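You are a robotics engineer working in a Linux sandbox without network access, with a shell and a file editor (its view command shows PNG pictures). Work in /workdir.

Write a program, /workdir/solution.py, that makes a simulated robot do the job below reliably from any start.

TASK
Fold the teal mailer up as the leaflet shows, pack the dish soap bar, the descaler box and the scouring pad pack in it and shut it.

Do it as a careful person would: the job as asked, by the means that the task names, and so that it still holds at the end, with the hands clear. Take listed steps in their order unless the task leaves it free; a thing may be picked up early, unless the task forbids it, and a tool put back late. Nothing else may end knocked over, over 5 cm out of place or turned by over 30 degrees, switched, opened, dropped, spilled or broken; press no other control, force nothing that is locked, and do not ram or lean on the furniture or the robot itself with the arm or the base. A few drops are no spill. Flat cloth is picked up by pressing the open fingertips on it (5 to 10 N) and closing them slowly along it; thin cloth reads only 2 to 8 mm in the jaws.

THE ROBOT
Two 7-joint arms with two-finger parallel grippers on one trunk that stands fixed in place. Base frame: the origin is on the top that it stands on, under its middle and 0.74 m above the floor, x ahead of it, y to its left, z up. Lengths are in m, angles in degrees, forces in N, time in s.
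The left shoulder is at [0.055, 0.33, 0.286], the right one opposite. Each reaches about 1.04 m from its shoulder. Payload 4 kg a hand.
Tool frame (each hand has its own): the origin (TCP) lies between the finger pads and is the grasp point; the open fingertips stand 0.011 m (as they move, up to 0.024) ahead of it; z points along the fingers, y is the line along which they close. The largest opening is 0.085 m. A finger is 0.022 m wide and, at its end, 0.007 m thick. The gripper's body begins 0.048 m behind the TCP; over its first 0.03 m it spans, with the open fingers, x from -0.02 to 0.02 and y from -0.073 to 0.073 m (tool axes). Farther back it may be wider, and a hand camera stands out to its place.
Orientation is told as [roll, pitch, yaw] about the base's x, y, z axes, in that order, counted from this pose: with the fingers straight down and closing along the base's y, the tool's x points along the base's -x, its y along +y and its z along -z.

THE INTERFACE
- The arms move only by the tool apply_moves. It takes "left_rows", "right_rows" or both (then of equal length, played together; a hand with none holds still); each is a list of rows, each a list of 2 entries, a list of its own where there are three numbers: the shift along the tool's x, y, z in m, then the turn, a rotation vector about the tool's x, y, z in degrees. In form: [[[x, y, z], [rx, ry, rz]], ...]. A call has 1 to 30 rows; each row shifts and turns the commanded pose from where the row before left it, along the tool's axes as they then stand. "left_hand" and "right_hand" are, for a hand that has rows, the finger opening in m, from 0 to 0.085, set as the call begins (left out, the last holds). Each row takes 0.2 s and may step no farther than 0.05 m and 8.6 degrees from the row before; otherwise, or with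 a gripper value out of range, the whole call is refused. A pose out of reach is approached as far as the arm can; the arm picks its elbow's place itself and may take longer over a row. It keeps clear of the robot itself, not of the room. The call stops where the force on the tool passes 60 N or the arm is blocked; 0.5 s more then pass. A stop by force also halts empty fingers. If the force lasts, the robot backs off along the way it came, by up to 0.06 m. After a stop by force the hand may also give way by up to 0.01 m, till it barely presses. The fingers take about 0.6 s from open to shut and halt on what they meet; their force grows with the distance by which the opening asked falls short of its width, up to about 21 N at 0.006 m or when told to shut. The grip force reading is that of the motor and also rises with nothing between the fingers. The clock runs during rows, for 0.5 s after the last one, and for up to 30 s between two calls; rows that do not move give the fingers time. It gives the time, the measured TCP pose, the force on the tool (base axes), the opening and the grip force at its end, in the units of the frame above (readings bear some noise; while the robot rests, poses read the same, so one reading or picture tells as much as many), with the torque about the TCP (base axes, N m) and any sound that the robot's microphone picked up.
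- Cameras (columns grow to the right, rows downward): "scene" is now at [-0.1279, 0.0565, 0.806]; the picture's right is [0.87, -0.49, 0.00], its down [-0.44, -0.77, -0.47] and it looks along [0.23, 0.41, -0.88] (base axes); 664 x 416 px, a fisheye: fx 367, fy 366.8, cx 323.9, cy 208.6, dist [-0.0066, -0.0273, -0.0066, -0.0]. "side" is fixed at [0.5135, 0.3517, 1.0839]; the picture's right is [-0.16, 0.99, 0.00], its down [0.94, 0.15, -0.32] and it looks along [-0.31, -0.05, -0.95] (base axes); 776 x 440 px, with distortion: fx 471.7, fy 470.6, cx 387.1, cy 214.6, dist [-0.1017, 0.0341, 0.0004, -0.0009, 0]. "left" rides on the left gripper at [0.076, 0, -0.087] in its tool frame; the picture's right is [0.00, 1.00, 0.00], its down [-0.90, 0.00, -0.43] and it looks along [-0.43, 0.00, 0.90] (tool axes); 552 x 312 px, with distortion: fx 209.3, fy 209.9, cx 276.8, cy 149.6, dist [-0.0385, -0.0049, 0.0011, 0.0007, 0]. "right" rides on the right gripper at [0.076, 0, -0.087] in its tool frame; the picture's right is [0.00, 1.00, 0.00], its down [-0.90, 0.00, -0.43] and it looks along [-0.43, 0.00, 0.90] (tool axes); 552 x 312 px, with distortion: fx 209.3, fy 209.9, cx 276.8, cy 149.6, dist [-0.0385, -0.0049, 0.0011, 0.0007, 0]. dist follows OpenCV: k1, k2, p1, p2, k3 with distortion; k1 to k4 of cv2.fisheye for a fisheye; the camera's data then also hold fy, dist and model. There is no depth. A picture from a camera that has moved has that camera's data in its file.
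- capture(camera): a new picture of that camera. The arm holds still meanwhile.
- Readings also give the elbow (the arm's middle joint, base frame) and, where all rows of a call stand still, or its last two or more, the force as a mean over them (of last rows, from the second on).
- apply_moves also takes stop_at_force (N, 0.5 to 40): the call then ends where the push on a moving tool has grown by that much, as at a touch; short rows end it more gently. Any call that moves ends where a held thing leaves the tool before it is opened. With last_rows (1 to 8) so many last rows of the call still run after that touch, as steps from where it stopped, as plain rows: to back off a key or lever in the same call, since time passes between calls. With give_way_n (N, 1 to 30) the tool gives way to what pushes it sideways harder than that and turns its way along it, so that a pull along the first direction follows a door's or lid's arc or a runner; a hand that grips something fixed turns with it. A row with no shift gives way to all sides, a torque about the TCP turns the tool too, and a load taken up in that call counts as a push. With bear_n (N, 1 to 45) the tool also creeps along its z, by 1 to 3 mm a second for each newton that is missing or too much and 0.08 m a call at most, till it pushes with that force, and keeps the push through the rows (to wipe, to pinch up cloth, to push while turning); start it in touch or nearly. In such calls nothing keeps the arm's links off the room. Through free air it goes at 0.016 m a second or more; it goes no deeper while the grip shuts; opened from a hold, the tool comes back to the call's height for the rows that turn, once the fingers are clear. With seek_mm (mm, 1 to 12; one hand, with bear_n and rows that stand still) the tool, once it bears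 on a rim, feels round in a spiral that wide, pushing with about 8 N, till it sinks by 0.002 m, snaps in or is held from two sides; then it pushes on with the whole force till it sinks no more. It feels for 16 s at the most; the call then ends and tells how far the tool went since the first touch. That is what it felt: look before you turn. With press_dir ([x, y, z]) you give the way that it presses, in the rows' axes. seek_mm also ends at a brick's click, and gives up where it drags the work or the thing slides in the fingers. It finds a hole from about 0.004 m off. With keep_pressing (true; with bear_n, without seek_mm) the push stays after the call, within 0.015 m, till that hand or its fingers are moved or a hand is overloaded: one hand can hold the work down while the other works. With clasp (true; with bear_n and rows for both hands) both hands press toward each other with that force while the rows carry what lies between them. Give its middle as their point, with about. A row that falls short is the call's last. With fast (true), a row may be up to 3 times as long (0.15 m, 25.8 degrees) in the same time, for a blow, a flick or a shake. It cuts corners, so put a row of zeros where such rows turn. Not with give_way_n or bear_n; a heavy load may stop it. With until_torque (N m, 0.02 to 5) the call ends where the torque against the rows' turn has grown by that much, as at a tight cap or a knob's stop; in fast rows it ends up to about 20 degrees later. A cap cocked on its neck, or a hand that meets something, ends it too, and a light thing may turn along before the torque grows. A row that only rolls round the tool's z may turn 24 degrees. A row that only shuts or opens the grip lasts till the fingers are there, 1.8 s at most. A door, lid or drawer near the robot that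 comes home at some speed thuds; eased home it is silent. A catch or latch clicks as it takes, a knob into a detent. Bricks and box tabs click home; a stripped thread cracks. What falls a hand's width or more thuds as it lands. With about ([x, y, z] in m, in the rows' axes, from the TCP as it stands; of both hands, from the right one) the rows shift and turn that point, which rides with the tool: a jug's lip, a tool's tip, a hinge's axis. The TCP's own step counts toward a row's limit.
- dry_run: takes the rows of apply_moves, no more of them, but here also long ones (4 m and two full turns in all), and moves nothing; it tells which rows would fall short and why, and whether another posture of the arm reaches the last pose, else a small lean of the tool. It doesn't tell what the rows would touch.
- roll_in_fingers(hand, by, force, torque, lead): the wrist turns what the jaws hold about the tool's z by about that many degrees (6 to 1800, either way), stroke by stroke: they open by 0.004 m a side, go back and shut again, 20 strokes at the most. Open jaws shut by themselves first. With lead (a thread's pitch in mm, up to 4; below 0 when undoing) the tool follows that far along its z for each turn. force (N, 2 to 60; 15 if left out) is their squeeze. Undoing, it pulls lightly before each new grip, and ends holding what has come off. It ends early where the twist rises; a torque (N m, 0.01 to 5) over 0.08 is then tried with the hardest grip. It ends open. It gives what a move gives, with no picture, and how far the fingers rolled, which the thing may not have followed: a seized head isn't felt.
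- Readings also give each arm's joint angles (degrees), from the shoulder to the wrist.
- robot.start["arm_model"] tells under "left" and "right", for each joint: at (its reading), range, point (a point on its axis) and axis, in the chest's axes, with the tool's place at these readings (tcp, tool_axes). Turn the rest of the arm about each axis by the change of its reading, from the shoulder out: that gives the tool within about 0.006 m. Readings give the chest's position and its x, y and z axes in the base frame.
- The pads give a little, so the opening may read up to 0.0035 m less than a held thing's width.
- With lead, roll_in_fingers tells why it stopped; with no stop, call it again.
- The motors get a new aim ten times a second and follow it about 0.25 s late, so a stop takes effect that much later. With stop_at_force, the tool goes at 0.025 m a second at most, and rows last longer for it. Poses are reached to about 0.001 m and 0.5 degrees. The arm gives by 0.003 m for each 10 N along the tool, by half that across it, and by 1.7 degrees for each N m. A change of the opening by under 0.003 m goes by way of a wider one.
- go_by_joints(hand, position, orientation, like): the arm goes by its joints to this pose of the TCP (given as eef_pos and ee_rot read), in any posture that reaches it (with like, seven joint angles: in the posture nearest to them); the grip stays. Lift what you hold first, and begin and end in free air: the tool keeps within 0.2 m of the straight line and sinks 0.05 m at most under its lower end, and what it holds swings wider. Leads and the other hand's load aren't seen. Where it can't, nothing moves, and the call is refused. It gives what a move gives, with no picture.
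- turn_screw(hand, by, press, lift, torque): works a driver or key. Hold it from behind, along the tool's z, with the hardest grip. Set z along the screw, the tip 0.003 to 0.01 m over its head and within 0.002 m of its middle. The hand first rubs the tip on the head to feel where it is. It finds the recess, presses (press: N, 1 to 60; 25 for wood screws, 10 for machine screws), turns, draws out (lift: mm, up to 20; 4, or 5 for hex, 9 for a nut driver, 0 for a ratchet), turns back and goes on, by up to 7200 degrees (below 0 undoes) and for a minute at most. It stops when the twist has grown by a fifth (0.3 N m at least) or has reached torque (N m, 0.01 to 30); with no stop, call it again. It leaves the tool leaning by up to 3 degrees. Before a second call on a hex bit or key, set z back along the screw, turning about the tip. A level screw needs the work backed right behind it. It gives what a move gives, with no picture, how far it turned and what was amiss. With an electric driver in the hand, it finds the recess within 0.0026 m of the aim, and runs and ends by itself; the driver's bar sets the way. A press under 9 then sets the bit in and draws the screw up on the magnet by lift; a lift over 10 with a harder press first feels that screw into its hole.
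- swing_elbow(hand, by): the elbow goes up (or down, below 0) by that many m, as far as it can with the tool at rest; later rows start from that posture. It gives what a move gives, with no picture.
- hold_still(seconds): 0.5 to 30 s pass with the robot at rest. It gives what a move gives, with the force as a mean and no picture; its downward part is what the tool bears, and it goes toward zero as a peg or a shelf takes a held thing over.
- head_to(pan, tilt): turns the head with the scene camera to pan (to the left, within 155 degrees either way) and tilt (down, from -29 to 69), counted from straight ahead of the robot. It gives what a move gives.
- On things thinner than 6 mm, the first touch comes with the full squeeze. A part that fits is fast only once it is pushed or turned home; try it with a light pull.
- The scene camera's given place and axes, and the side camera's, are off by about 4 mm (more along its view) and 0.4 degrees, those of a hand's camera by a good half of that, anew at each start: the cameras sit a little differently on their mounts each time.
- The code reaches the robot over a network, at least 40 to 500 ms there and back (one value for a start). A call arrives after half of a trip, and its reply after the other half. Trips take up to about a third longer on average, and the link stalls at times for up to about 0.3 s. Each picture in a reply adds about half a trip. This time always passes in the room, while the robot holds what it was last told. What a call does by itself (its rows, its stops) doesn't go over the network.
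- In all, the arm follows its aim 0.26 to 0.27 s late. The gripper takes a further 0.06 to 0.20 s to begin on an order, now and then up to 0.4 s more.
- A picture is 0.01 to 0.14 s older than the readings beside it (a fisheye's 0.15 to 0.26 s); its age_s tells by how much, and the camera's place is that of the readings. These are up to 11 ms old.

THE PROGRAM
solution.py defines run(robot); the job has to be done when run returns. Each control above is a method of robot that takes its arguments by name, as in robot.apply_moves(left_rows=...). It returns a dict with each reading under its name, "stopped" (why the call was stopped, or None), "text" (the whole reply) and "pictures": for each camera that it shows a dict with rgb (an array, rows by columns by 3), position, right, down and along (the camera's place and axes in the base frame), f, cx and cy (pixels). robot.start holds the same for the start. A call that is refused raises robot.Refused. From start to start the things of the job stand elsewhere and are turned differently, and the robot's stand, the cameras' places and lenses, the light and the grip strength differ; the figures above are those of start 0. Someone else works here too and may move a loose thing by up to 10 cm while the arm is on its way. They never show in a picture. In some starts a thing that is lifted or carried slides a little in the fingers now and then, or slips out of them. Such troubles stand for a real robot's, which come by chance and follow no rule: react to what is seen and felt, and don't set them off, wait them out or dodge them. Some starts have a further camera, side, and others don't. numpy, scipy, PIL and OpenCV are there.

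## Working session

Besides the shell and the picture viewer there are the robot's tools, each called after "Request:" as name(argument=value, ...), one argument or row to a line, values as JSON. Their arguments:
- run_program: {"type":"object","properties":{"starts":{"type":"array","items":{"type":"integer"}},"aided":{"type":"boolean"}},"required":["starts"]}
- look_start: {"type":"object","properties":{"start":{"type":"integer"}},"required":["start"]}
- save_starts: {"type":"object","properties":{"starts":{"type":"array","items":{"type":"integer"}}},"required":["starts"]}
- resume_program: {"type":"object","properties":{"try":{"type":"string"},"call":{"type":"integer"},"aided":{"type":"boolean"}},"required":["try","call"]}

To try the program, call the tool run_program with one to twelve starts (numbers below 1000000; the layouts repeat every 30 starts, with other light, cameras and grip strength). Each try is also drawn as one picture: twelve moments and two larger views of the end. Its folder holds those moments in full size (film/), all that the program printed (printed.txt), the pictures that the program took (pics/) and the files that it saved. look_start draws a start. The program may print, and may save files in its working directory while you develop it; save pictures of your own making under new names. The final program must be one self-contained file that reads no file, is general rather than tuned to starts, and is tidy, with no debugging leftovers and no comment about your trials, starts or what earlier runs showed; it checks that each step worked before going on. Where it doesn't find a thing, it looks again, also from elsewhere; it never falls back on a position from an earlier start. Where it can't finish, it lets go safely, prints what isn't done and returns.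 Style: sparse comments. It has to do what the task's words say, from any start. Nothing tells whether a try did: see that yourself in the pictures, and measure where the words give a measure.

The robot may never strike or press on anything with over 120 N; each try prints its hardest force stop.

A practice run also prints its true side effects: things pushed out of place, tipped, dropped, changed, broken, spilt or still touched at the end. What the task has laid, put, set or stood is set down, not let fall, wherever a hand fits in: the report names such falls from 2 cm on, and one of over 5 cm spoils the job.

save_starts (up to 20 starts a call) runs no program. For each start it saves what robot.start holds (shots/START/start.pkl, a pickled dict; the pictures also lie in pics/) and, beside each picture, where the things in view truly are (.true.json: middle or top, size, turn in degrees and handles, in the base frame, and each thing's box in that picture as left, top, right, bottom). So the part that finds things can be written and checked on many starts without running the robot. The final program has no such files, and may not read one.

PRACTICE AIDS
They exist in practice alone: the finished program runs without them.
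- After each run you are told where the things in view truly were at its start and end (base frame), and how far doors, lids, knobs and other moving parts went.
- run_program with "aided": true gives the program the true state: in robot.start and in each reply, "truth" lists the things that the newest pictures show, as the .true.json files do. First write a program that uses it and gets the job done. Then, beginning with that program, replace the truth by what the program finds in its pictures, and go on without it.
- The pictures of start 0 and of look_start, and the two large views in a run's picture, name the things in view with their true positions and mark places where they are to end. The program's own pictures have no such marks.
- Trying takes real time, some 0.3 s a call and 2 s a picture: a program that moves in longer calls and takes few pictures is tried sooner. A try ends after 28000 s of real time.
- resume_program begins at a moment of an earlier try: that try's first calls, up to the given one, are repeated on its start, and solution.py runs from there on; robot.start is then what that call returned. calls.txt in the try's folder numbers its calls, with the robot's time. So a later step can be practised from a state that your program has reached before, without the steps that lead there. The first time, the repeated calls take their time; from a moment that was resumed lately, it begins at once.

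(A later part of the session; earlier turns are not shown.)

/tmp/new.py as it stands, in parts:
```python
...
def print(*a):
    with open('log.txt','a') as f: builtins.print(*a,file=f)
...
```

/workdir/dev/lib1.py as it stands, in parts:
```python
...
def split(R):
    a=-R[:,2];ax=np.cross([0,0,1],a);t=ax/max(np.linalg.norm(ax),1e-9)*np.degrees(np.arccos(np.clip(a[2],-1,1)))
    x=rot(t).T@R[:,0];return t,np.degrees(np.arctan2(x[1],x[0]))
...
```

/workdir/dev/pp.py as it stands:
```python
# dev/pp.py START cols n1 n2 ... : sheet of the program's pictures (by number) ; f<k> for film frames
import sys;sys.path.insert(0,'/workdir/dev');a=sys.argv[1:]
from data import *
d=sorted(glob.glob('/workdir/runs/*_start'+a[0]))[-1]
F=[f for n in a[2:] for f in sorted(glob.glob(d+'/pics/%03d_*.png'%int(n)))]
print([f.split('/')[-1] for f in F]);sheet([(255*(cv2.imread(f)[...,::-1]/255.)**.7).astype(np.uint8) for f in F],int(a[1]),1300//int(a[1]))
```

```bash
cd /workdir; cat dev/data.py; cat runs/082_start167/printed.txt | head -40; ls runs/082_start167; python3 - <<'E'
import glob
P=sorted(glob.glob('/workdir/runs/082_start167/pics/*.png'))
P=sorted((int(p.split('/')[-1][:-4].split('_')[0]),p.split('_')[-1][:-4]) for p in P)
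P=[p for p in P if p[0]]
C=[int(x.split()[0]) for x in open('/workdir/runs/082_start167/calls.txt') if 'capture' in x]
print(len(P),len(C));print([(p[0],p[1][:2],c) for p,c in zip(P,C) if 600<p[0]<870])
E
```

```text
import sys,glob,pickle,cv2,numpy as np
def many(f):
    f=open(f,'rb')
    while f.peek(1):yield pickle.load(f)
def decode(p):
    p=dict(p);p['rgb']=cv2.imdecode(p['rgb'],1) if p['rgb'].ndim<3 else p['rgb'];return p
RUNS=sorted(glob.glob('/workdir/runs/06[126]_*/looks.pkl'))
def sheet(I,c,w):
    I=[cv2.resize(i,(w,int(w*I[0].shape[0]/I[0].shape[1])),interpolation=cv2.INTER_AREA) for i in I]
    while len(I)%c:I.append(0*I[0])
    cv2.imwrite('/workdir/a.png',np.vstack([np.hstack(I[i:i+c]) for i in range(0,len(I),c)])[...,::-1])
import types
G={};exec(compile(''.join(open(f).read() for f in sorted(glob.glob('/workdir/src/*.py'))),'src','exec'),G);globals().update({k:v for k,v in G.items() if k[:2]!='__'})
np.set_printoptions(suppress=True,legacy='1.25',linewidth=170)
NAMES={'front wall':'front','back wall':'back','lid':'lid','tuck flap':'tuck'}
for s_,w_ in((1,'right'),(-1,'left')):
    for a_,b_ in(('front ear',)*2,('back ear',)*2,('lid wing','wing'),('outer wall','side'),('wall top','top'),('inner wall','inner')): NAMES[w_+' '+a_]=(b_,s_)
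short=lambda n:n[:2] if isinstance(n,str) else ''.join(w[0] for w in n[0].split())+'+-'[n[1]<0]
def true(l):
    T=l['truth'];m=T['teal mailer'];return Mailer([*m['centre'][:2],m['yaw']],{n:T['teal mailer '+k]['now'] for k,n in NAMES.items() if 'teal mailer '+k in T})
def things(l):return {k.replace('union ',''):Thing([*t['centre'][:2],t.get('yaw',0)],t['size']) for k,t in l['truth'].items() if (k in GOODS or k=='union nut') and k not in l['packed']}
class Replay:
    class Refused(Exception):pass
    def __init__(s,l):s.l=l;s.start=l['reading']
    def capture(s,camera):return dict(s.start,pictures={camera:decode(s.l['pics'][camera])})
def views(l,M={}):
    A=Arms(Replay(l));return {c:View(c,decode(p),M.get(c,np.eye(4)),hiding_spheres(A,c)) for c,p in l['pics'].items()}
def paint(v,*things,hid=True):
    im=(255*(v.picture['rgb']/255.)**.6).astype(np.uint8);im=cv2.resize(im,None,fx=2,fy=2)
    if hid:cv2.drawContours(im,[2*c for c in cv2.findContours(v.hidden.astype(np.uint8),1,1)[0]],-1,(255,0,255),1)
    for t,c in zip(things,[(255,255,0),(255,0,0)]+[(0,255,0)]*9):cv2.polylines(im,list(np.round(16*(2*v.project(t.faces(v.eye))+.5)).astype(np.int32)),True,c,1,16,4)
    return im
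def table_of(l):
    n=things(l)['nut'].place[:2];d=unit([1,-1 if min(abs(n[0]-x) for x in(.31,.36,.41))>.002 else 0]);t=np.array([-d[1],d[0]])
    return Thing([*(n-d*.275-t*.235),heading(d)],TABLE)
def err(m,t):return np.r_[(m.place-t.place)[:2]@t.frame[:2,:2]*1e3,wrap(m.place[2]-t.place[2])]
def tint(m,*models):
    im=paint(m.view,*models,hid=False);up=lambda x:cv2.resize(x,None,fx=2,fy=2,interpolation=0)>0
    a=cv2.resize(m.seen,None,fx=2,fy=2)[...,None]/510;im=np.uint8(im*(1-a)+a*[0,220,0]);u=up(255-m.known);im[u]=im[u]//2+np.uint8([50,0,50]);return im
def cov(l):return np.vstack([t.faces(0) for t in things(l).values()])
def show_mount(M):return [np.r_[m[:3,3]*1e3,10*turn_between(np.eye(4),m)].round().astype(int) for m in M.values()]
def crop(im,v,p,r=60):
    x,y=(2*v.project(np.array(p,float))).round().astype(int).clip(0,[im.shape[1],im.shape[0]]);return np.pad(im,((r,r),(r,r),(0,0)))[y:y+2*r,x:x+2*r]
def looks(run,tag=None):return [l for l in many(glob.glob('/workdir/runs/%s/looks.pkl'%run)[0]) if tag in(None,l['tag'])]
def watch(l):
    W=Bench(Replay(l['views'][0]));W.mailer=Mailer(*l['mailer']);W.table=Thing(l['table'],TABLE);W.walls=apply(W.table.frame,WALLS);W.things={k:Thing(p,SIZES[k]) for k,p in l['things'].items()}
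    for k in('mounts','packed','holder','hold','worker','wanted'):setattr(W,k,l[k])
    return W,[View(v['camera'],decode(v['picture']),W.mounts[v['camera']],hiding_spheres(Arms(Replay(v)),v['camera'])) for v in l['views']]
import json
def picview(start,n,opening=0):
    f=glob.glob(sorted(glob.glob('/workdir/runs/*_start%s'%start))[-1]+'/pics/%03d_*.png'%n)[0];c=f.split('_')[-1][:-4]
    p=json.load(open(f[:-4]+'.json'));p['rgb']=cv2.imread(f)[...,::-1]
    class A:
        def pose(s,h):
            R=np.transpose([p[a] for a in('right','down','along')])@np.array([[0,1,0],[-.902,0,-.431],[-.431,0,.902]]);return frame(p['position']-R@LENS,R)
        def opening(s,h):return opening
        def spheres(s,h):return as_spheres(arm_shape(h,s.pose(h)[None])[0][0])
    return View(c,p,np.eye(4),hiding_spheres(A(),c,[c] if c!='scene' else []))
packing the dish soap bar: the fingers did not get hold of the dish soap bar
shutting the lid: it failed again and again
Not done: shutting the lid and the steps after it.
calls.txt
film
film.png
pics
printed.txt
solution.py
276 276
[(601, 'le', 562), (602, 'ri', 563), (607, 'le', 568), (611, 'sc', 572), (612, 'le', 573), (613, 'ri', 574), (621, 'sc', 582), (622, 'le', 583), (623, 'ri', 584), (638, 'sc', 599), (639, 'le', 600), (652, 'sc', 613), (653, 'le', 614), (659, 'sc', 620), (660, 'le', 621), (667, 'le', 628), (668, 'sc', 629), (669, 'le', 630), (681, 'sc', 642), (682, 'le', 643), (683, 'ri', 644), (700, 'sc', 661), (701, 'ri', 662), (708, 'ri', 669), (709, 'sc', 670), (710, 'le', 671), (711, 'ri', 672), (723, 'sc', 684), (724, 'le', 685), (725, 'ri', 686), (736, 'sc', 697), (737, 'le', 698), (744, 'le', 705), (745, 'sc', 706), (746, 'le', 707), (747, 'ri', 708), (763, 'sc', 724), (764, 'le', 725), (765, 'ri', 726), (770, 'sc', 731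), (771, 'le', 732), (772, 'ri', 733), (793, 'sc', 754), (794, 'le', 755), (795, 'ri', 756), (802, 'sc', 763), (803, 'le', 764), (804, 'ri', 765), (820, 'ri', 781), (825, 'sc', 786), (826, 'le', 787), (827, 'ri', 788), (834, 'sc', 795), (835, 'le', 796), (836, 'ri', 797), (842, 'sc', 803), (843, 'le', 804), (844, 'ri', 805), (860, 'ri', 821), (865, 'sc', 826), (866, 'le', 827), (867, 'ri', 828)]
```

```bash
cd /workdir; sed -n 684,830p runs/082_start167/calls.txt | cut -c1-110 | awk '{printf "%s | ", $0; if (NR%3==0) print ""}' | cut -c1-260; cd dev; python3 pp.py 167 3 667 708 744 747 764 771 795 803 804 820 826 836
```

```text
684 1179.8 s capture | 685 1180.0 s capture | 686 1180.1 s capture | 
687 1185.4 s apply_moves | 688 1189.8 s go_by_joints | 689 1193.7 s go_by_joints | 
690 1197.4 s go_by_joints | 691 1198.5 s apply_moves | 692 1199.4 s apply_moves | 
693 1201.4 s go_by_joints | 694 1203.6 s go_by_joints | 695 1204.6 s apply_moves | 
696 1207.0 s apply_moves | 697 1207.1 s capture | 698 1207.2 s capture | 
699 1208.5 s apply_moves | 700 1210.3 s apply_moves | 701 1212.2 s apply_moves | 
702 1213.0 s apply_moves | 703 1219.6 s apply_moves | 704 1221.8 s apply_moves | 
705 1221.8 s capture | 706 1222.0 s capture | 707 1222.2 s capture | 
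708 1222.3 s capture | 709 1223.9 s apply_moves | 710 1226.9 s apply_moves | 
711 1228.1 s apply_moves | 712 1229.8 s apply_moves | 713 1231.2 s apply_moves | 
714 1232.8 s apply_moves | 715 1233.7 s apply_moves | 716 1234.7 s go_by_joints | 
717 1235.7 s apply_moves | 718 1237.3 s apply_moves | 719 1238.5 s apply_moves | 
720 1240.6 s go_by_joints | 721 1243.0 s go_by_joints | 722 1244.7 s go_by_joints | 
723 1245.7 s apply_moves | 724 1245.8 s capture | 725 1245.9 s capture | 
726 1246.0 s capture | 727 1251.6 s apply_moves | 728 1254.2 s go_by_joints | 
729 1256.5 s go_by_joints | 730 1257.5 s apply_moves | 731 1257.5 s capture | 
732 1257.7 s capture | 733 1257.8 s capture | 734 1260.5 s apply_moves | 
735 1262.3 s apply_moves | 736 1264.3 s apply_moves | 737 1270.9 s apply_moves | 
738 1273.1 s apply_moves | 739 1274.6 s apply_moves | 740 1276.2 s apply_moves | 
741 1277.8 s apply_moves | 742 1279.2 s apply_moves | 743 1280.3 s apply_moves | 
744 1281.2 s apply_moves | 745 1282.4 s apply_moves | 746 1285.0 s go_by_joints | 
747 1287.3 s go_by_joints | 748 1289.6 s go_by_joints | 749 1292.0 s go_by_joints | 
750 1294.3 s go_by_joints | 751 1296.6 s go_by_joints | 752 1298.5 s go_by_joints | 
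753 1299.5 s apply_moves | 754 1299.5 s capture | 755 1299.7 s capture | 
756 1299.8 s capture | 757 1301.8 s apply_moves | 758 1304.4 s apply_moves | 
759 1305.2 s apply_moves | 760 1308.3 s go_by_joints | 761 1310.3 s go_by_joints | 
762 1311.3 s apply_moves | 763 1311.4 s capture | 764 1311.5 s capture | 
765 1311.6 s capture | 766 1315.2 s apply_moves | 767 1321.8 s apply_moves | 
768 1326.4 s apply_moves | 769 1328.6 s apply_moves | 770 1331.6 s apply_moves | 
771 1333.8 s apply_moves | 772 1337.5 s apply_moves | 773 1338.6 s apply_moves | 
774 1341.4 s apply_moves | 775 1342.9 s apply_moves | 776 1343.8 s apply_moves | 
777 1346.2 s go_by_joints | 778 1348.8 s go_by_joints | 779 1351.4 s go_by_joints | 
780 1352.4 s apply_moves | 781 1352.5 s capture | 782 1353.6 s apply_moves | 
783 1354.8 s apply_moves | 784 1356.6 s go_by_joints | 785 1357.6 s apply_moves | 
786 1357.7 s capture | 787 1357.8 s capture | 788 1357.9 s capture | 
789 1361.3 s apply_moves | 790 1363.8 s go_by_joints | 791 1365.9 s go_by_joints | 
792 1368.2 s go_by_joints | 793 1370.2 s go_by_joints | 794 1371.2 s apply_moves | 
795 1371.2 s capture | 796 1371.3 s capture | 797 1371.5 s capture | 
798 1373.8 s apply_moves | 799 1376.4 s apply_moves | 800 1377.3 s apply_moves | 
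801 1380.2 s go_by_joints | 802 1381.2 s apply_moves | 803 1381.2 s capture | 
804 1381.4 s capture | 805 1381.5 s capture | 806 1384.3 s apply_moves | 
807 1390.7 s apply_moves | 808 1392.9 s apply_moves | 809 1395.9 s apply_moves | 
810 1398.6 s apply_moves | 811 1402.2 s apply_moves | 812 1403.4 s apply_moves | 
813 1404.2 s apply_moves | 814 1407.0 s apply_moves | 815 1408.5 s apply_moves | 
816 1409.4 s apply_moves | 817 1412.4 s go_by_joints | 818 1415.2 s go_by_joints | 
819 1417.7 s go_by_joints | 820 1418.7 s apply_moves | 821 1418.8 s capture | 
822 1419.9 s apply_moves | 823 1421.3 s apply_moves | 824 1423.2 s go_by_joints | 
825 1424.2 s apply_moves | 826 1424.2 s capture | 827 1424.4 s capture | 
828 1424.5 s capture | 829 1428.2 s apply_moves | 830 1430.6 s go_by_joints | 
['667_left.png', '708_right.png', '744_left.png', '747_right.png', '764_left.png', '771_left.png', '795_right.png', '803_left.png', '804_right.png', '820_right.png', '826_left.png', '836_right.png']
```

View /workdir/a.png

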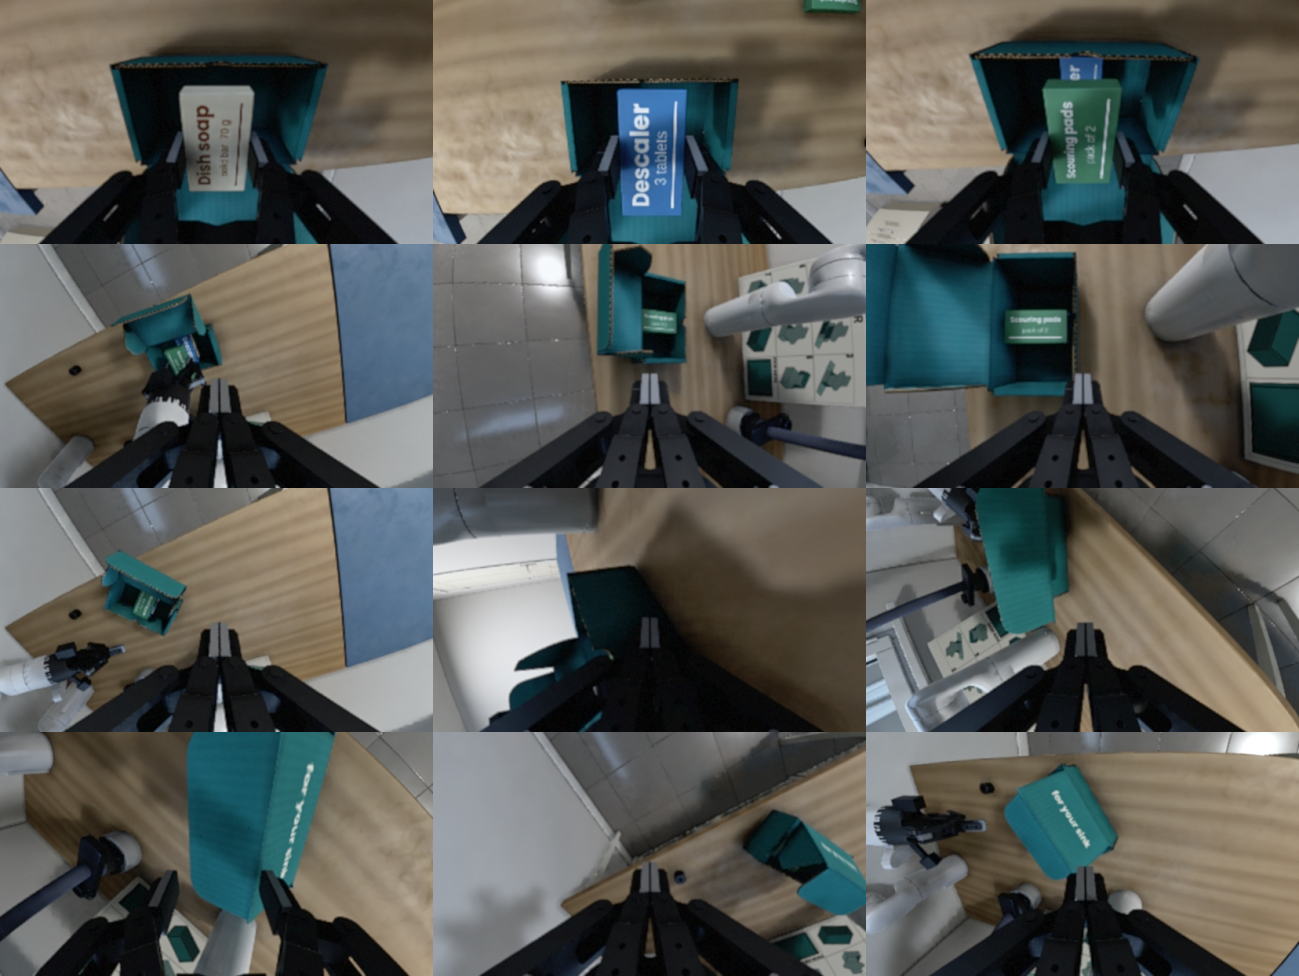

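```bash
cd /workdir; cat dev/aid.py dev/e30.py dev/mk dev/fin dev/rs.py; sed -n 150,321p src/a_sight.py
```

```text
import builtins, time, pickle
np.set_printoptions(suppress=True,legacy='1.25')
def print(*a):
    with open('log.txt','a') as f: builtins.print(*a,file=f)
NAMES={'front wall':'front','back wall':'back','lid':'lid','tuck flap':'tuck'}
for s_,w_ in((1,'right'),(-1,'left')):
    for a_,b_ in(('front ear',)*2,('back ear',)*2,('lid wing','wing'),('outer wall','side'),('wall top','top'),('inner wall','inner')): NAMES[w_+' '+a_]=(b_,s_)
short=lambda n:n[:2] if isinstance(n,str) else ''.join(w[0] for w in n[0].split())+'+-'[n[1]<0]
class Spy:
    def __init__(s,r):
        s._r=r;s.start=r.start;s.Refused=r.Refused;s.T={};s.fresh=set();s.note(r.start);s.n=0;pickle.dump({a:b for a,b in r.start.items() if a!='pictures'},open('start.pkl','wb'))
    def note(s,o):
        t=o.get('truth') or [];t=t['things'] if isinstance(t,dict) else t
        s.fresh={x['name'] for x in t};s.T.update({x['name']:x for x in t})
    def __getattr__(s,k):
        def f(**kw):
            try:o=getattr(s._r,k)(**kw)
            except s.Refused as e:
                print('   REFUSED',k,str(e)[:100],np.round(kw.get('like',[])));raise
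            s.note(o);s.n+=1
            if k!='capture':pickle.dump({a:b for a,b in o.items() if a not in('pictures','truth')},open('readings.pkl','ab'))
            for l in o['text'].split('\n'):
                if k!='capture' and not l.startswith(('left_','right_','time_s','chest','head','stops so far','hardest press','left joints','right joints')) and 'as at a touch' not in l and not('stop_at_force' in kw and l.startswith('stopped')):print('   >>',l[:150])
            return o
        return f
    def mailer(s):
        m=s.T['teal mailer'];return Mailer([*m['centre'][:2],m['yaw']],{n:s.T['teal mailer '+k]['now'] for k,n in NAMES.items() if 'teal mailer '+k in s.T})
def show(A,tag,*cams):
    r=A.robot;fresh=set(r.fresh)
    for c in cams: r.capture(camera=c);fresh|=r.fresh
    if 'teal mailer' not in r.T: return print(tag,A.reading['time_s'])
    pickle.dump(r.T,open('truth.pkl','ab'));m=r.mailer();t=r.T['teal mailer'];f=lambda h:','.join(f'{x:.1f}' for x in m.axes.T@A.force(h))
    now={short(n):round(m.folds[n]) for k,n in NAMES.items() if 'teal mailer '+k in r.T}
    ch=' '.join(f'{k}={v}' for k,v in now.items() if abs(v-show.old.get(k,0))>1)
    show.old.update({k:v for k,v in now.items() if abs(v-show.old.get(k,0))>1})
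    print(tag,f"#{r.n} t{A.reading['time_s']:.0f} L{f('left')} R{f('right')} M{m.place[0]*1e3:.0f},{m.place[1]*1e3:.0f},{m.place[2]:.0f}"+(f" tilt{t['tilt']}" if t['tilt'] else ''),ch)
    return m
show.old={}
def joints(A,h): print(h,np.round(A.joints(h)),np.round(posture(h,A.pose(h)[None])[0]))
def room(h,path): print('room',h,np.round(arm_shape(h,np.array(path))[1],3))
def guard(f):
    def run(robot):
        try:f(Aided(Spy(robot)))
        except Exception as e:
            import traceback;print('DONE') if isinstance(e,SystemError) else print(repr(e),[(x.name,x.lineno) for x in traceback.extract_tb(e.__traceback__)][1:])
    return run
def truth_things(r):return {k.replace('union ',''):Thing([*t['centre'][:2],t.get('yaw',0)],t['size']) for k,t in r.T.items() if k in GOODS or k=='union nut'}
def off(m,t):return np.r_[(m.place-t.place)[:2]@t.frame[:2,:2]*1e3,wrap(m.place[2]-t.place[2])]
def record(s,tag,views,**more):
    if s.fake:return
    V=[dict(camera=v.camera,picture=dict(v.picture,rgb=cv2.imencode('.png',v.picture['rgb'])[1]),reading=v.reading) for v in views]
    pickle.dump(dict(tag=tag,n=s.robot.n,doing=s.doing,views=V,truth=s.robot.T,**more,**s.state()),open('looks.pkl','ab'))
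class Aided(Job):
    skip=until=None
    def __init__(s,r):
        Job.__init__(s,r);s.fake=type(r._r).__name__=='Fake'
    def state(s):
        return dict(mailer=(s.mailer.place,s.mailer.folds,s.mailer.expected),mounts=s.mounts,table=s.table.place,things={k:t.place for k,t in s.things.items()},packed=list(s.packed),holder=s.holder,hold=s.hold,worker=s.worker,wanted=s.wanted,asked=dict(s.arms.asked))
    def restore(s,d):
        s.mailer=Mailer(*d['mailer']);s.table=Thing(d['table'],TABLE);s.walls=apply(s.table.frame,WALLS);s.things={k:Thing(p,SIZES[k]) for k,p in d['things'].items()};s.arms.asked=d['asked']
        for k in('mounts','packed','holder','hold','worker','wanted'):setattr(s,k,d[k])
    def note(s,tag,*cams):
        fake(s.arms,s.mailer);return show(s.arms,tag,*cams[:bool(s.robot.T)])
    def view(s,c):
        if s.fake:return View(c,s.robot._r.picture(c),np.eye(4),hiding_spheres(s.arms,c))
        v=Job.view(s,c);v.reading={a:b for a,b in s.arms.reading.items() if a not in('pictures','truth','text')};return v
    def see(s,outcomes=(),views=None,carried=()):
        if s.fake:return
        views=views or s.views_of(s.mailer.cloud(above=-1));record(s,'see',views,outcomes=outcomes)
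        Job.see(s,outcomes,views,carried);m=s.mailer;tag='  see '+''.join(v.camera[0] for v in views)+' %.2f'%mismatch(m,s.mailer_masks(views,carried))
        if outcomes:tag=tag[1:]+' {'+' '.join('%s=%.0f'%(short(k),m.folds[k]) for k in outcomes[0])+'}'
        if 'teal mailer' in s.robot.T:show(s.arms,tag+' e%.0f,%.0f,%.0f'%tuple(off(m,s.robot.mailer())))
        else:print(tag,'#%d t%.0f M%.0f,%.0f,%.0f'%(s.robot.n,s.arms.reading['time_s'],*m.place*[1e3,1e3,1]))
    def find(s,name,views):
        if s.fake:
            if name not in s.things:s.packed.append(name)
            return name in s.things
        last=s.things.get(name)
        if len(views)==2 and name==s.wanted:record(s,'thing',views,name=name)
        ok=Job.find(s,name,views);t=truth_things(s.robot).get(name)
        if not ok:print('lost',name)
        elif not last or norm(off(s.things[name],last)[:2])>15:print('found',name[:3],*np.round(s.things[name].place*[1e3,1e3,1]).astype(int),'e%.0f'%norm(off(s.things[name],t)[:2]) if t else '')
        return ok
    def see_held(s,hand,name,hold):
        if s.fake:return hold,None
        h,g=Job.see_held(s,hand,name,hold);print('held %.1f'%(1e3*(h-hold)[0,3]),np.round(1e3*apply(np.linalg.inv(g.frame),[s.robot.T[name]['centre']])[0],1) if name in s.robot.T else '');return h,g
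    def mailer_masks(s,views,carried=()):
        if len(views)==10:record(s,'calib',views)
        return Job.mailer_masks(s,views,carried)
    def calibrate(s):
        Job.calibrate(s)
        if s.fake:s.mounts=dict.fromkeys(CAMERAS,np.eye(4))
    def find_table(s):
        n=truth_things(s.robot).get('nut')
        if n:n=n.place[:2];d=unit([1,-1 if min(abs(n[0]-x) for x in(.31,.36,.41))>.002 else 0]);t=Thing([*(n-d*.275-np.array([-d[1],d[0]])*.235),heading(d)],TABLE)
        if s.fake:s.table=t;s.walls=apply(t.frame,WALLS);s.mailer=s.robot.mailer();s.things=truth_things(s.robot);return
        Job.find_table(s);print('table',np.round(off(s.table,t),1) if n is not None else s.table.place)
    def do(s,what,*a):
        if s.skip and not what.startswith(s.skip):return
        s.skip=None
        if s.until and what.startswith(s.until):raise SystemError('DONE')
        print('==',what);Job.do(s,what,*a)
    def awkwardness(s,k):
        c=0 if s.skip else Job.awkwardness(s,k);print(round(c));return c
    def drag(s,place):
        p=s.mailer.place;Job.drag(s,place)
        if s.fake:s.mailer=s.mailer.moved(p+(place-p)*min(.95,.075/norm(place-p)))
        print('drag',np.round(place,3),np.round(s.mailer.place,3))
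    def move_aside(s,name):
        Job.move_aside(s,name);print('aside',name[:2],*np.round(s.things[name].place*[100,100,1]).astype(int))
    def rake(s,name):
        Job.rake(s,name);t=s.things[name]
        if s.fake:
            tip=apply(s.arms.aim[s.worker],[[0,0,TIP]])[0];w=(tip-t.place)*[1,1,0];L=lying(t.place)[:3,:3];w=w+unit(w)*(np.abs(unit(w)@L)@t.size/2+.007);s.things[name]=Thing(t.place+w,t.size)
        print('rake',s.worker[0])
    def set_up(s,*a,**k):
        t=time.time();r=Job.set_up(s,*a,**k);h,way,hold=r;T=s.mailer.frame
        print('set_up',h[0],*np.round(s.mailer.place*[1e3,1e3,1]).astype(int),way,min(round(s.arm_along(h,T@p[i])[1].min(),3) for p,i in zip(a[0],way)),None if hold is None else (np.round(hold[:3,3]*1e3),np.round(-hold[:2,2],2),round(heading(hold[:,0]))),round(time.time()-t,1),'s');return r
    def carry(s,h,hold,places):
        print('carry',h,len(places),np.round(places[-1],3));Job.carry(s,h,hold,places)
def fake(A,m):
    if type(A.robot._r).__name__=='Fake':
        A.robot._r.r['truth']=[dict(name='teal mailer',centre=[*m.place[:2],0],yaw=m.place[2],tilt=0)]+[dict(name='teal mailer '+k,now=m.folds[n]) for k,n in NAMES.items()]
def seed(A,folds):
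    for k,n in NAMES.items():
        if n in folds: A.robot.T.setdefault('teal mailer '+k,dict(name='teal mailer '+k,now=folds[n]))
@guard
def run(J):
    if J.manages(J.work):print('DONE',J.arms.reading['time_s'])
    else:J.free_hands();print('NOT DONE')
#!/bin/bash
cd /workdir; cat src/*.py dev/aid.py dev/$1.py > solution.py
#!/bin/bash
cd /workdir; cat src/*.py | grep -v '^ *self\.note(' > solution.py; python -m py_compile solution.py; grep -c note solution.py; wc -l solution.py
# dev/rs.py RUN N 'code' [RUN N 'code' ...] : builds solution.py that restores the state of the look at call N and runs code
import sys,os;sys.path.insert(0,'/workdir/dev')
from data import *
import base64
a=sys.argv[1:];out='@guard\ndef run(J):\n    import base64;A=J.arms;t0=A.reading["time_s"]\n'
T=[]
for run,n,code in zip(a[::3],a[1::3],a[2::3]):
    l=[l for l in many(glob.glob('/workdir/runs/%s/looks.pkl'%run)[0]) if l['n']==int(n)][-1]
    d={k:v for k,v in l.items() if k!='views'}
    out+='    if abs(t0-%f)<5:\n        d=pickle.loads(base64.b64decode(%r));J.restore(d);J.robot.n=d["n"];J.robot.T=d["truth"]|J.robot.T\n'%(l['views'][-1]['reading']['time_s'],base64.b64encode(pickle.dumps(d)))+''.join('        '+x+'\n' for x in code.split('\n'))
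open('/workdir/dev/e99.py','w').write(out+'    print("END")\n')
os.system('/workdir/dev/mk e99')
        step, left = 0.17 * size * (-1) ** i, surplus(x, size)
        slopes = np.array([surplus(x + step * way, size) - left for way in np.eye(len(x))]) / step
        weighted = slopes * WEIGHT * size / (1 + (left / 0.3) ** 2)
        change = np.linalg.solve(weighted @ slopes.T + np.diag(slack ** -2), weighted @ left + x / slack ** 2)
        x = x - change / max(np.abs(change).max() / size, 1)
    return WEIGHT * size * (surplus(x, size) ** 2).sum() + ((x / slack) ** 2).sum(), x


def fit_mailer(mailer, masks):
    names = [name for name, (_, slack) in mailer.expected.items() if slack]
    angles, slack = np.reshape([mailer.expected[name] for name in names], (-1, 2)).T

    def varied(x):
        return Mailer(mailer.place + x[:3] / [1000, 1000, 2], mailer.folds | dict(zip(names, angles + x[3:])), mailer.expected)

    def surplus(x, size):
        model = varied(x)
        return np.concatenate([mask.surplus(model, size) for mask in masks])

    cost, x = settle(surplus, np.r_[0, 0, 0, [mailer.folds[name] for name in names] - angles], np.r_[30.0, 30, 30, slack], (40, 40, 24, 24, 14, 8, 8, 6, 6))
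    return cost, varied(x)


def fit_thing(thing, masks, sizes=(12, 8, 8, 5, 5, 4, 4), lever=1):
    def varied(x):
        return thing.moved(thing.place + x / [1000, 1000, lever])

    return varied(settle(lambda x, size: np.concatenate([mask.surplus(varied(x), size) for mask in masks]), np.zeros(3), np.full(3, 20.0), sizes)[1])


def fit_mounts(mailer, masks):
    """How each camera sits on its mount, from several views of the flat blank."""
    def mounts(x):
        return {camera: frame(off[:3] / 1000, rot(off[3:] / 8)) for camera, off in zip(CAMERAS, x[3:].reshape(-1, 6))}

    def surplus(x, size):
        model, mounted = mailer.moved(mailer.place + x[:3] / [1000, 1000, 2]), mounts(x)
        for mask in masks:
            mask.view.pose = mask.view.given @ mounted[mask.view.camera]
        return np.concatenate([mask.surplus(model, size) for mask in masks])

    return mounts(settle(surplus, np.zeros(21), np.hstack([30.0, 30, 30, *CAMERAS.values()]), (20, 12, 8, 8, 6, 6, 5, 5))[1])


def locate(model, masks, height, turns, allowed=True):
    """Tries a model all over the table. Tells how much of it shows at the best place, and the model there."""
    votes, eye = np.clip(sum(mask.from_above(height) for mask in masks), -1, 1), masks[0].view.eye
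    found = []
    for turn in turns:
        faces = model.moved((*model.place[:2], turn)).faces(eye) - eye
        shadow = ((eye + faces * (height - eye[2]) / faces[..., 2:]) - model.place)[..., :2] / PITCH
        half = int(np.abs(shadow).max()) + 6
        inside = np.float32(filled(shadow + half, (2 * half + 1,) * 2) > 0)
        around = cv2.dilate(inside, np.ones((9, 9))) - cv2.dilate(inside, np.ones((3, 3)))
        score = cv2.filter2D(votes, -1, inside, borderType=0) - cv2.filter2D(votes.clip(0), -1, around, borderType=0)
        cell = np.unravel_index(np.where(allowed, score, -np.inf).argmax(), score.shape)
        found.append((score[cell] / inside.sum(), (*GROUND[cell][:2], turn)))
    share, place = max(found)
    return share, model.moved(place)


def mismatch(model, masks):
    """The share of the model's and the colour's pixels in which they disagree."""
    drawn = [mask.view.draw(model.faces(mask.view.eye)) & mask.known for mask in masks]
    both, either = (sum(np.count_nonzero(join(image, mask.seen)) for image, mask in zip(drawn, masks)) for join in (np.minimum, np.maximum))
    return 1 - both / max(either, 1)


def evidence(thing, masks):
    """How much of a thing's top has its colour, less how much has another, summed over the views."""
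    tops = [mask.view.draw(thing.faces(None)[:1]) > 0 for mask in masks]
    return sum((2.0 * mask.seen[top] - mask.known[top]).sum() / (255 * max(top.sum(), 30)) for top, mask in zip(tops, masks))


class Watch:
    """Keeps track of what lies where."""

    def __init__(self, robot):
        self.robot, self.arms, self.mounts = robot, Arms(robot), dict.fromkeys(CAMERAS, np.eye(4))
        self.table, self.walls = Thing((-0.2, 0, 0), TABLE), np.zeros((0, 3))
        self.mailer, self.things, self.packed = Mailer(ORIGIN), {}, []

    def view(self, camera):
        picture = self.robot.capture(camera=camera)["pictures"][camera]
        return View(camera, picture, self.mounts[camera], hiding_spheres(self.arms, camera))

    def views_of(self, points):
        """Pictures from the head, and from each hand that faces these points."""
        def faces_them(hand):
            x, y, z = (apply(np.linalg.inv(self.arms.pose(hand)), points) - LENS).T
            return np.mean((np.abs(y) < 1.2 * z) & (-z < x) & (x < 0.18 * z)) > 0.3

        return [self.view(camera) for camera in ("scene", *filter(faces_them, HANDS))]

    def beyond(self, points):
        return (points - self.table.place)[..., :2] @ self.table.frame[:2, 0] - TABLE[0] / 2

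    def on_table(self, points):
        aside = np.abs((points - self.table.place)[..., :2] @ self.table.frame[:2, 1])
        return np.min([-self.beyond(points), self.beyond(points) + FREE_DEPTH, TABLE[1] / 2 - 0.005 - aside], 0)

    def find_table(self):
        def masks():
            teal, wood = (Mask(view, name, ORIGIN, self.table) for name in ("mailer", "table"))
            return [wood.without(teal.seen)]

        view = self.view("scene")
        share, table = locate(self.table, masks(), 0, range(-75, 76, 5))
        if share < 0.15:
            raise Trouble("the table is not in sight")
        self.table = table
        self.table = fit_thing(table, masks(), (40, 40, 20, 20, 10, 10), 8)
        self.walls = apply(self.table.frame, WALLS)

    def stack(self, *more):
        """The packed goods as one block."""
        return Thing(self.mailer.place, (0.048, 0.095, 0.003 + sum(GOODS[name][2] for name in (*self.packed, *more))))

    def mailer_masks(self, views, carried=()):
        covers = [thing.faces(None) for thing in (*self.things.values(), *carried, *[self.stack()][:len(self.packed)])]
        return [Mask(view, "mailer", self.mailer.at(0, 40, 30), self.table, covers) for view in views]

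    def see(self, outcomes=(), views=None, carried=()):
        """Finds the mailer, in its expected shape unless one of these outcomes fits clearly better."""
        masks = self.mailer_masks(views or self.views_of(self.mailer.cloud(above=-1)), carried)
        expected = {name: self.mailer.folds[name] for folds in outcomes for name in folds}
        guesses = [self.mailer.bent(folds, 12) for folds in [expected] + [folds for folds in outcomes if folds != expected]]

        def best(mailers):
            fits = [fit_mailer(mailer, masks) for mailer in mailers]
            return min([(0.92 * fits[0][0] - 30, fits[0][1])] + fits[1:], key=lambda fit: fit[0])[1]

        mailer = best(guesses)
        if mismatch(mailer, masks) > 0.12:
            mailer = best([mailer, best([locate(guess, masks[:1], 0.003, range(0, 360, 10))[1] for guess in guesses])])
        if mismatch(mailer, masks) > 0.3:
            raise Trouble("the mailer is not in sight")
        self.mailer = mailer.bent({name: mailer.folds[name] for name in expected}, 5)

    def thing_masks(self, name, near, views):
        raised = [[face for face in self.mailer.faces(view.eye) if face[:, 2].max() > 0.015] for view in views]
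        return [Mask(view, name, near, self.table, covers) for view, covers in zip(views, raised)]

    def find(self, name, views):
        """Looks for a thing where it was, and if it has gone, all over the table. Tells whether its place is known."""
        last = self.things.pop(name, None)
        masks = self.thing_masks(name, (last or self.mailer).frame[:3, 3], views)
        if last:
            found = fit_thing(last, masks)
            shows = evidence(found, masks) >= 0.3
            if norm((found.frame - last.frame)[:3, 3]) < 0.015 if shows else evidence(last, masks) > -0.4:
                self.things[name] = found if shows else last
                return True
        masks = [mask.without(~mask.view.draw(self.table.faces(None)) | np.uint8(255 * mask.view.hidden)) for mask in masks]
        free = (self.on_table(GROUND) > 0.01) & (norm(GROUND[..., None, :] - POSTS).min(-1) > 0.045)
        found = fit_thing(locate(Thing(self.table.place, SIZES[name]), masks, 0.012, range(0, 180, 15), free)[1], masks)
        if evidence(found, masks) > 0.4 and max(evidence(found, [mask]) for mask in masks) > 0.33:
            self.things[name] = found
        return name in self.things

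    def see_held(self, hand, name, hold):
        """How a good sits in the fingers, as the hand's pose in its frame."""
        def good(hold):
            thing = Thing(ORIGIN, GOODS[name])
            thing.frame = self.arms.pose(hand) @ np.linalg.inv(hold)
            return thing

        mask = Mask(self.view(hand), name, self.arms.pose(hand)[:3, 3], self.table)
        seen = min(frame(vec(np.arange(-0.02, 0.02, 0.0005), 0, 0)) @ hold, key=lambda slid: norm(mask.surplus(good(slid), 1)))
        if abs((seen - hold)[0, 3]) < 0.007:  # more is likelier glare than a slide
            hold = seen
        return hold, good(hold)
```

```bash
cd /workdir/dev; export OMP_NUM_THREADS=1 OPENBLAS_NUM_THREADS=1; ls ../runs/082_start167/pics/*.png | sed 's/.*\///;s/.png//' | sort -n | head -32 | tr '\n' ' '; grep -n "def bent" -A8 ../src/a_core.py; grep -n "def calibrate" -B32 -A62 ../src/b_plan.py; grep -n "def brace" -B42 -A50 ../src/b_plan.py
```

```text
000_left 000_right 000_scene 000_side 002_scene 020_scene 021_scene 022_right 023_scene 024_scene 025_left 026_right 038_left 047_left 059_left 065_right 070_right 080_right 081_scene 082_scene 083_scene 084_left 085_right 093_scene 094_left 095_right 106_scene 107_left 108_right 116_scene 117_left 118_right 168:    def bent(self, folds, slack=2):
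169-        return Mailer(self.place, self.folds | folds, self.expected | {name: (folds[name], slack) for name in folds})
170-
171-    def moved(self, place):
172-        return Mailer(place, self.folds, self.expected)
173-
174-    def shifted(self, u, v):
175-        return self.moved((*self.at(u, v, 0)[:2], self.place[2]))
176-
92-        gaps = np.min([clearance(centres, np.vstack([spheres, arms.spheres(other(hand))])),
93-                       clearance_to_points(centres, points)], 0)
94-        merit = np.minimum(gaps, 0.15) - 0.1 * norm(poses[:, 0, :3, 3] - arms.pose(hand)[:3, 3])
95-        arms.travel(hand, poses[np.argmax(np.where(room > 0.02, merit, -9))], points)
96-
97-    def look_at(self, hand, point, distance=0.25, merit=lambda poses: 0):
98-        """Points a hand's camera at a point, and gets the free arms out of the head's line of sight."""
99-        arms, points = self.arms, self.obstacles()
100-        poses = (frame(point) @ pointing([ORIGIN], (18, 35, 50)) @ frame([0, 0, -distance]))[:, None]
101-        sight = np.linspace([*point, 0.12], [-0.1, 0, 0.8, 0], 12)
102-        if self.holder is None:
103-            self.manages(self.make_way, other(hand), sight)
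104-        centres, room = (x[:, 0] for x in arms.shape(hand, poses))
105-        room = np.min([room, clearance(centres, arms.spheres(other(hand))) - 0.02, clearance_to_points(centres, points) - 0.03], 0)
106-        cost = cramped(room) - 600 * np.minimum(clearance(centres, sight), 0.04) + np.abs(posture(hand, poses)[:, 0] - arms.joints(hand)).max(-1) / 4
107-        poses, cost = poses[room > 0], cost[room > 0]
108-        for path in poses[np.argsort(cost - merit(poses[:, 0]))[:3]]:
109-            if self.manages(arms.travel, hand, path, points):
110-                return
111-
112-    def stand_back(self, hand, outcomes=()):
113-        """Looks at the mailer from where the first outcome differs from the others."""
114-        def contrast(poses):
115-            view, counts = self.view(hand), []
116-            for view.pose in poses @ np.linalg.inv(self.arms.pose(hand)) @ view.pose:
117-                free = ~view.discs(hiding_spheres(self.arms, None, [other(hand)]))
118-                first, *others = (view.draw(self.mailer.bent(folds).faces(view.eye)) & free for folds in outcomes)
119-                counts.append([np.count_nonzero((first ^ image)[:len(image) // 2]) for image in others])
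120-            return np.array([100 * np.mean(np.minimum(count, 500) / 500) for count in counts])
121-
122-        self.look_at(hand, self.mailer.at(0, 30, 40), 0.25, *[contrast][:len(outcomes)])
123-
124:    def calibrate(self):
125-        """Looks at the flat blank from several sides to learn how the cameras sit."""
126-        def novelty(poses):
127-            return np.min([90 * norm(poses[:, :3, 0] - pose[:3, 0]) for pose in taken], 0)
128-
129-        for _ in range(3):
130-            self.see(views=[self.view("scene")])
131-            before, views = self.mailer, [self.view(camera) for camera in CAMERAS]
132-            for hand in HANDS:
133-                taken = [self.arms.pose(hand)]
134-                for distance in (0.3, 0.17, 0.27):
135-                    self.look_at(hand, before.at(0, 40, 0), distance, novelty)
136-                    taken.append(self.arms.pose(hand))
137-                    views.append(self.view(hand))
138-            views.append(self.view("scene"))
139-            self.see(views=views[-1:])
140-            if self.mailer.distance(before.place) < 0.005:
141-                break
142-        self.mounts = fit_mounts(self.mailer, self.mailer_masks(views))
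143-
144-    def accounts_for(self, name, views):
145-        if name == self.wanted and name not in self.things:
146-            if evidence(self.stack(name), self.thing_masks(name, self.mailer.at(0, 0, 0), views)) > 0.3:
147-                self.packed.append(name)
148-        if name not in self.packed and self.find(name, views) and name == self.wanted:
149-            if (np.abs(self.mailer.local(self.things[name].frame[:3, 3])[:2]) < (80, 45)).all():
150-                del self.things[name]
151-                self.packed.append(name)
152-        return name in self.packed or name in self.things
153-
154-    def survey(self, outcomes=(), needed=GOODS, first=()):
155-        """Finds the mailer and the loose things, from further places if need be."""
156-        views = self.views_of(self.mailer.cloud(above=-1))
157-        for point in [*first, *apply(self.table.frame, LOOKOUTS), *BEHIND_POSTS]:
158-            if self.manages(self.see, outcomes, views):
159-                if {name for name in SIZES if name in self.packed or self.accounts_for(name, views)} >= needed.keys():
160-                    return
161-            self.manages(self.let_go)
162-            hand = HANDS[int(point[1] < 0)]
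163-            self.look_at(hand, point)
164-            views = [self.view("scene"), self.view(hand), *views[:6]]
165-        raise Trouble("not everything can be found")
166-
167-    def take_stock(self):
168-        self.robot.head_to(pan=0, tilt=69)
169-        self.manages(self.find_table)
170-        for hand in sorted(HANDS, key=lambda hand: abs(self.arms.pose(hand)[1, 3])):
171-            self.manages(self.arms.travel, hand, [HOMES[hand]], self.walls)
172-        self.find_table()
173-        self.survey()
174-        self.calibrate()
175-        self.find_table()
176-        if not self.manages(self.survey, (), SIZES):
177-            self.survey()
178-
179-    def come(self, hand, path, grip=0):
180-        if self.holder == hand:
181-            self.let_go()
182-        if self.holder is None:
183-            on_the_way = arm_at(hand, np.linspace(self.arms.joints(hand), posture(hand, path)[0], 4)[1:3])
184-            self.make_way(other(hand), as_spheres(np.vstack([on_the_way, arm_shape(hand, thinned(path))[0]])).reshape(-1, 4))
185-        self.worker = hand
186-        self.arms.travel(hand, path, self.obstacles(), grip)
222-            arms.back_off(hand, 0.062)
223-        arms.leave(hand, self.obstacles())
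224-
225-    def let_go(self):
226-        hand, self.holder, self.hold = self.holder, None, None
227-        if hand:
228-            self.release(hand)
229-            folds = self.mailer.folds
230-            if folds["front"] == 90 and max(folds["side", 1], folds["side", -1]) < 80:
231-                self.mailer = self.mailer.bent({"front": 84})
232-
233-    def grip_card(self, hand):
234-        self.arms.wait(hand, 4, 0)
235-        if not 0.0015 < self.arms.opening(hand) < 0.006:
236-            raise Trouble("the fingers did not get hold of the card")
237-
238-    def reseat(self, hand):
239-        self.arms.wait(hand, 2, 0.008)
240-        self.grip_card(hand)
241-
242-    def pinch(self, hand, path, aside=(0, 0, 0)):
243-        """Takes hold of card from its edge; aside is where that edge may be off the grip's plane."""
244-        above = frame(aside) @ path[0] @ frame([[0, 0, -0.058], [0, 0, -0.015]])
245-        self.reach(hand, np.vstack([above, path]), 0.075)
246-        self.trace(hand, [above[1], path[0]])
247-        self.grip_card(hand)
248-
249-    def take_handle(self, hand, hold, places):
250-        if self.holder != hand or not np.allclose(self.hold, hold):
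251-            self.let_go()
252-            self.pinch(hand, np.linalg.inv(self.mailer.frame) @ lying(places) @ hold, (0, -0.011, 0))
253-            self.holder, self.hold = hand, hold
254-            self.mailer = self.mailer.bent({"front": 90}, 0)
255-
256-    def hold_down(self, hand, hold):
257-        self.let_go()
258-        self.reach(hand, frame([0.008 * UP]) @ hold)
259-        self.holder, self.hold = hand, hold
260-        self.arms.wait(hand, 10, bear_n=30, keep_pressing=True, press_dir=(-hold[2, :3]).tolist())
261-        if self.arms.force(hand)[2] < 15:
262-            raise Trouble("the hand does not bear on the mailer")
263-
264:    def brace(self, hand, hold):
265-        """Sets a fingertip against the front wall, and pushes a little to be sure of the touch."""
266-        self.reach(hand, frame([[0, -0.02, 0], ORIGIN]) @ hold)
267-        self.mailer = self.mailer.shifted(0, 5)
268-        self.trace(hand, [hold] * 2, 0.003)
269-        self.holder, self.hold = hand, hold
270-
271-    def carry(self, hand, hold, places):
272-        places = vec(*places.T[:2], np.unwrap(places[:, 2], period=360))
273-        places = np.vstack([places[:1]] * 2 + [places] + [places[-1:]] * 2).repeat(3, 0)
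274-        places = np.vstack([places[0], uniform_filter1d(places, 9, axis=0)[5:-4]])
275-        if self.holder != hand:
276-            self.let_go()
277-        some = places[np.linspace(0, len(places) - 1, 12).astype(int)]
278-        swept = np.vstack([self.mailer.moved(place).cloud()[::3] for place in some])
279-        self.make_way(other(hand), np.vstack([as_spheres(arm_shape(hand, lying(some) @ hold)[0]).reshape(-1, 4), vec(*swept.T, 0)]))
280-        self.take_handle(hand, hold, places)
281-        self.arms.follow(hand, lying(places) @ hold, 0.02, 8)
282-        self.mailer = self.mailer.moved(places[-1])
283-        self.reseat(hand)
284-
285-    def drag(self, place):
286-        """Slides the flat blank under a fingertip. It follows only in part."""
287-        arms, way = self.arms, (place - self.mailer.place) * [1, 1, 0]
288-        way = unit(way) * min(1.4 * norm(way), 0.11)
289-        holds = frame(-0.02 * unit(way) @ self.mailer.axes) @ pointing([(0, 20, 11)])
290-        paths = frame([0 * way, way]) @ self.mailer.frame @ holds[:, None]
291-        cost = np.array([cramped(arm_shape(hand, paths)[1].min(-1)) + 20 * holds[:, 2, 2] for hand in HANDS])
292-        h, i = np.unravel_index(cost.argmin(), cost.shape)
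293-        self.let_go()
294-        self.reach(HANDS[h], holds[i][None])
295-        arms.wait(HANDS[h], 8, bear_n=15, press_dir=(-holds[i, 2, :3]).tolist())
296-        arms.shift(HANDS[h], way, 0.004, bear_n=15, press_dir=(-holds[i, 2, :3]).tolist())
297-        self.stand_back(HANDS[h])
298-        self.see()
299-
300-    def room_at(self, places, shapes=({},)):
301-        """How far the mailer, in these shapes, would be from the robot's posts, the table's edge and each other thing."""
302-        own = np.vstack([self.mailer.bent(folds).moved(ORIGIN).cloud(above=-1) for folds in shapes])
303-        into = np.linalg.inv(lying(places))
304-
305-        def gap(own, points):
306-            return cKDTree(own * [1, 1, 0]).query(apply(into, points[points[:, 2] < 0.01]), distance_upper_bound=0.1)[0].min(-1, initial=0.1)
307-
308-        return np.array([gap(own[own[:, 2] > 0.008], POSTS) - 0.065, self.footing(places, 70, (10, 45)), gap(own, self.walls) - 0.015]
309-                        + [gap(own[own[:, 2] < 0.06], thing.cloud()) - 0.012 for thing in self.things.values()])
310-
311-    def footing(self, places, u, vs):
312-        return self.on_table(apply(lying(places), np.array([(s * u, v, 0) for s in (1, -1) for v in vs]) / 1000)).min(-1)
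313-
314-    def free_places(self):
```

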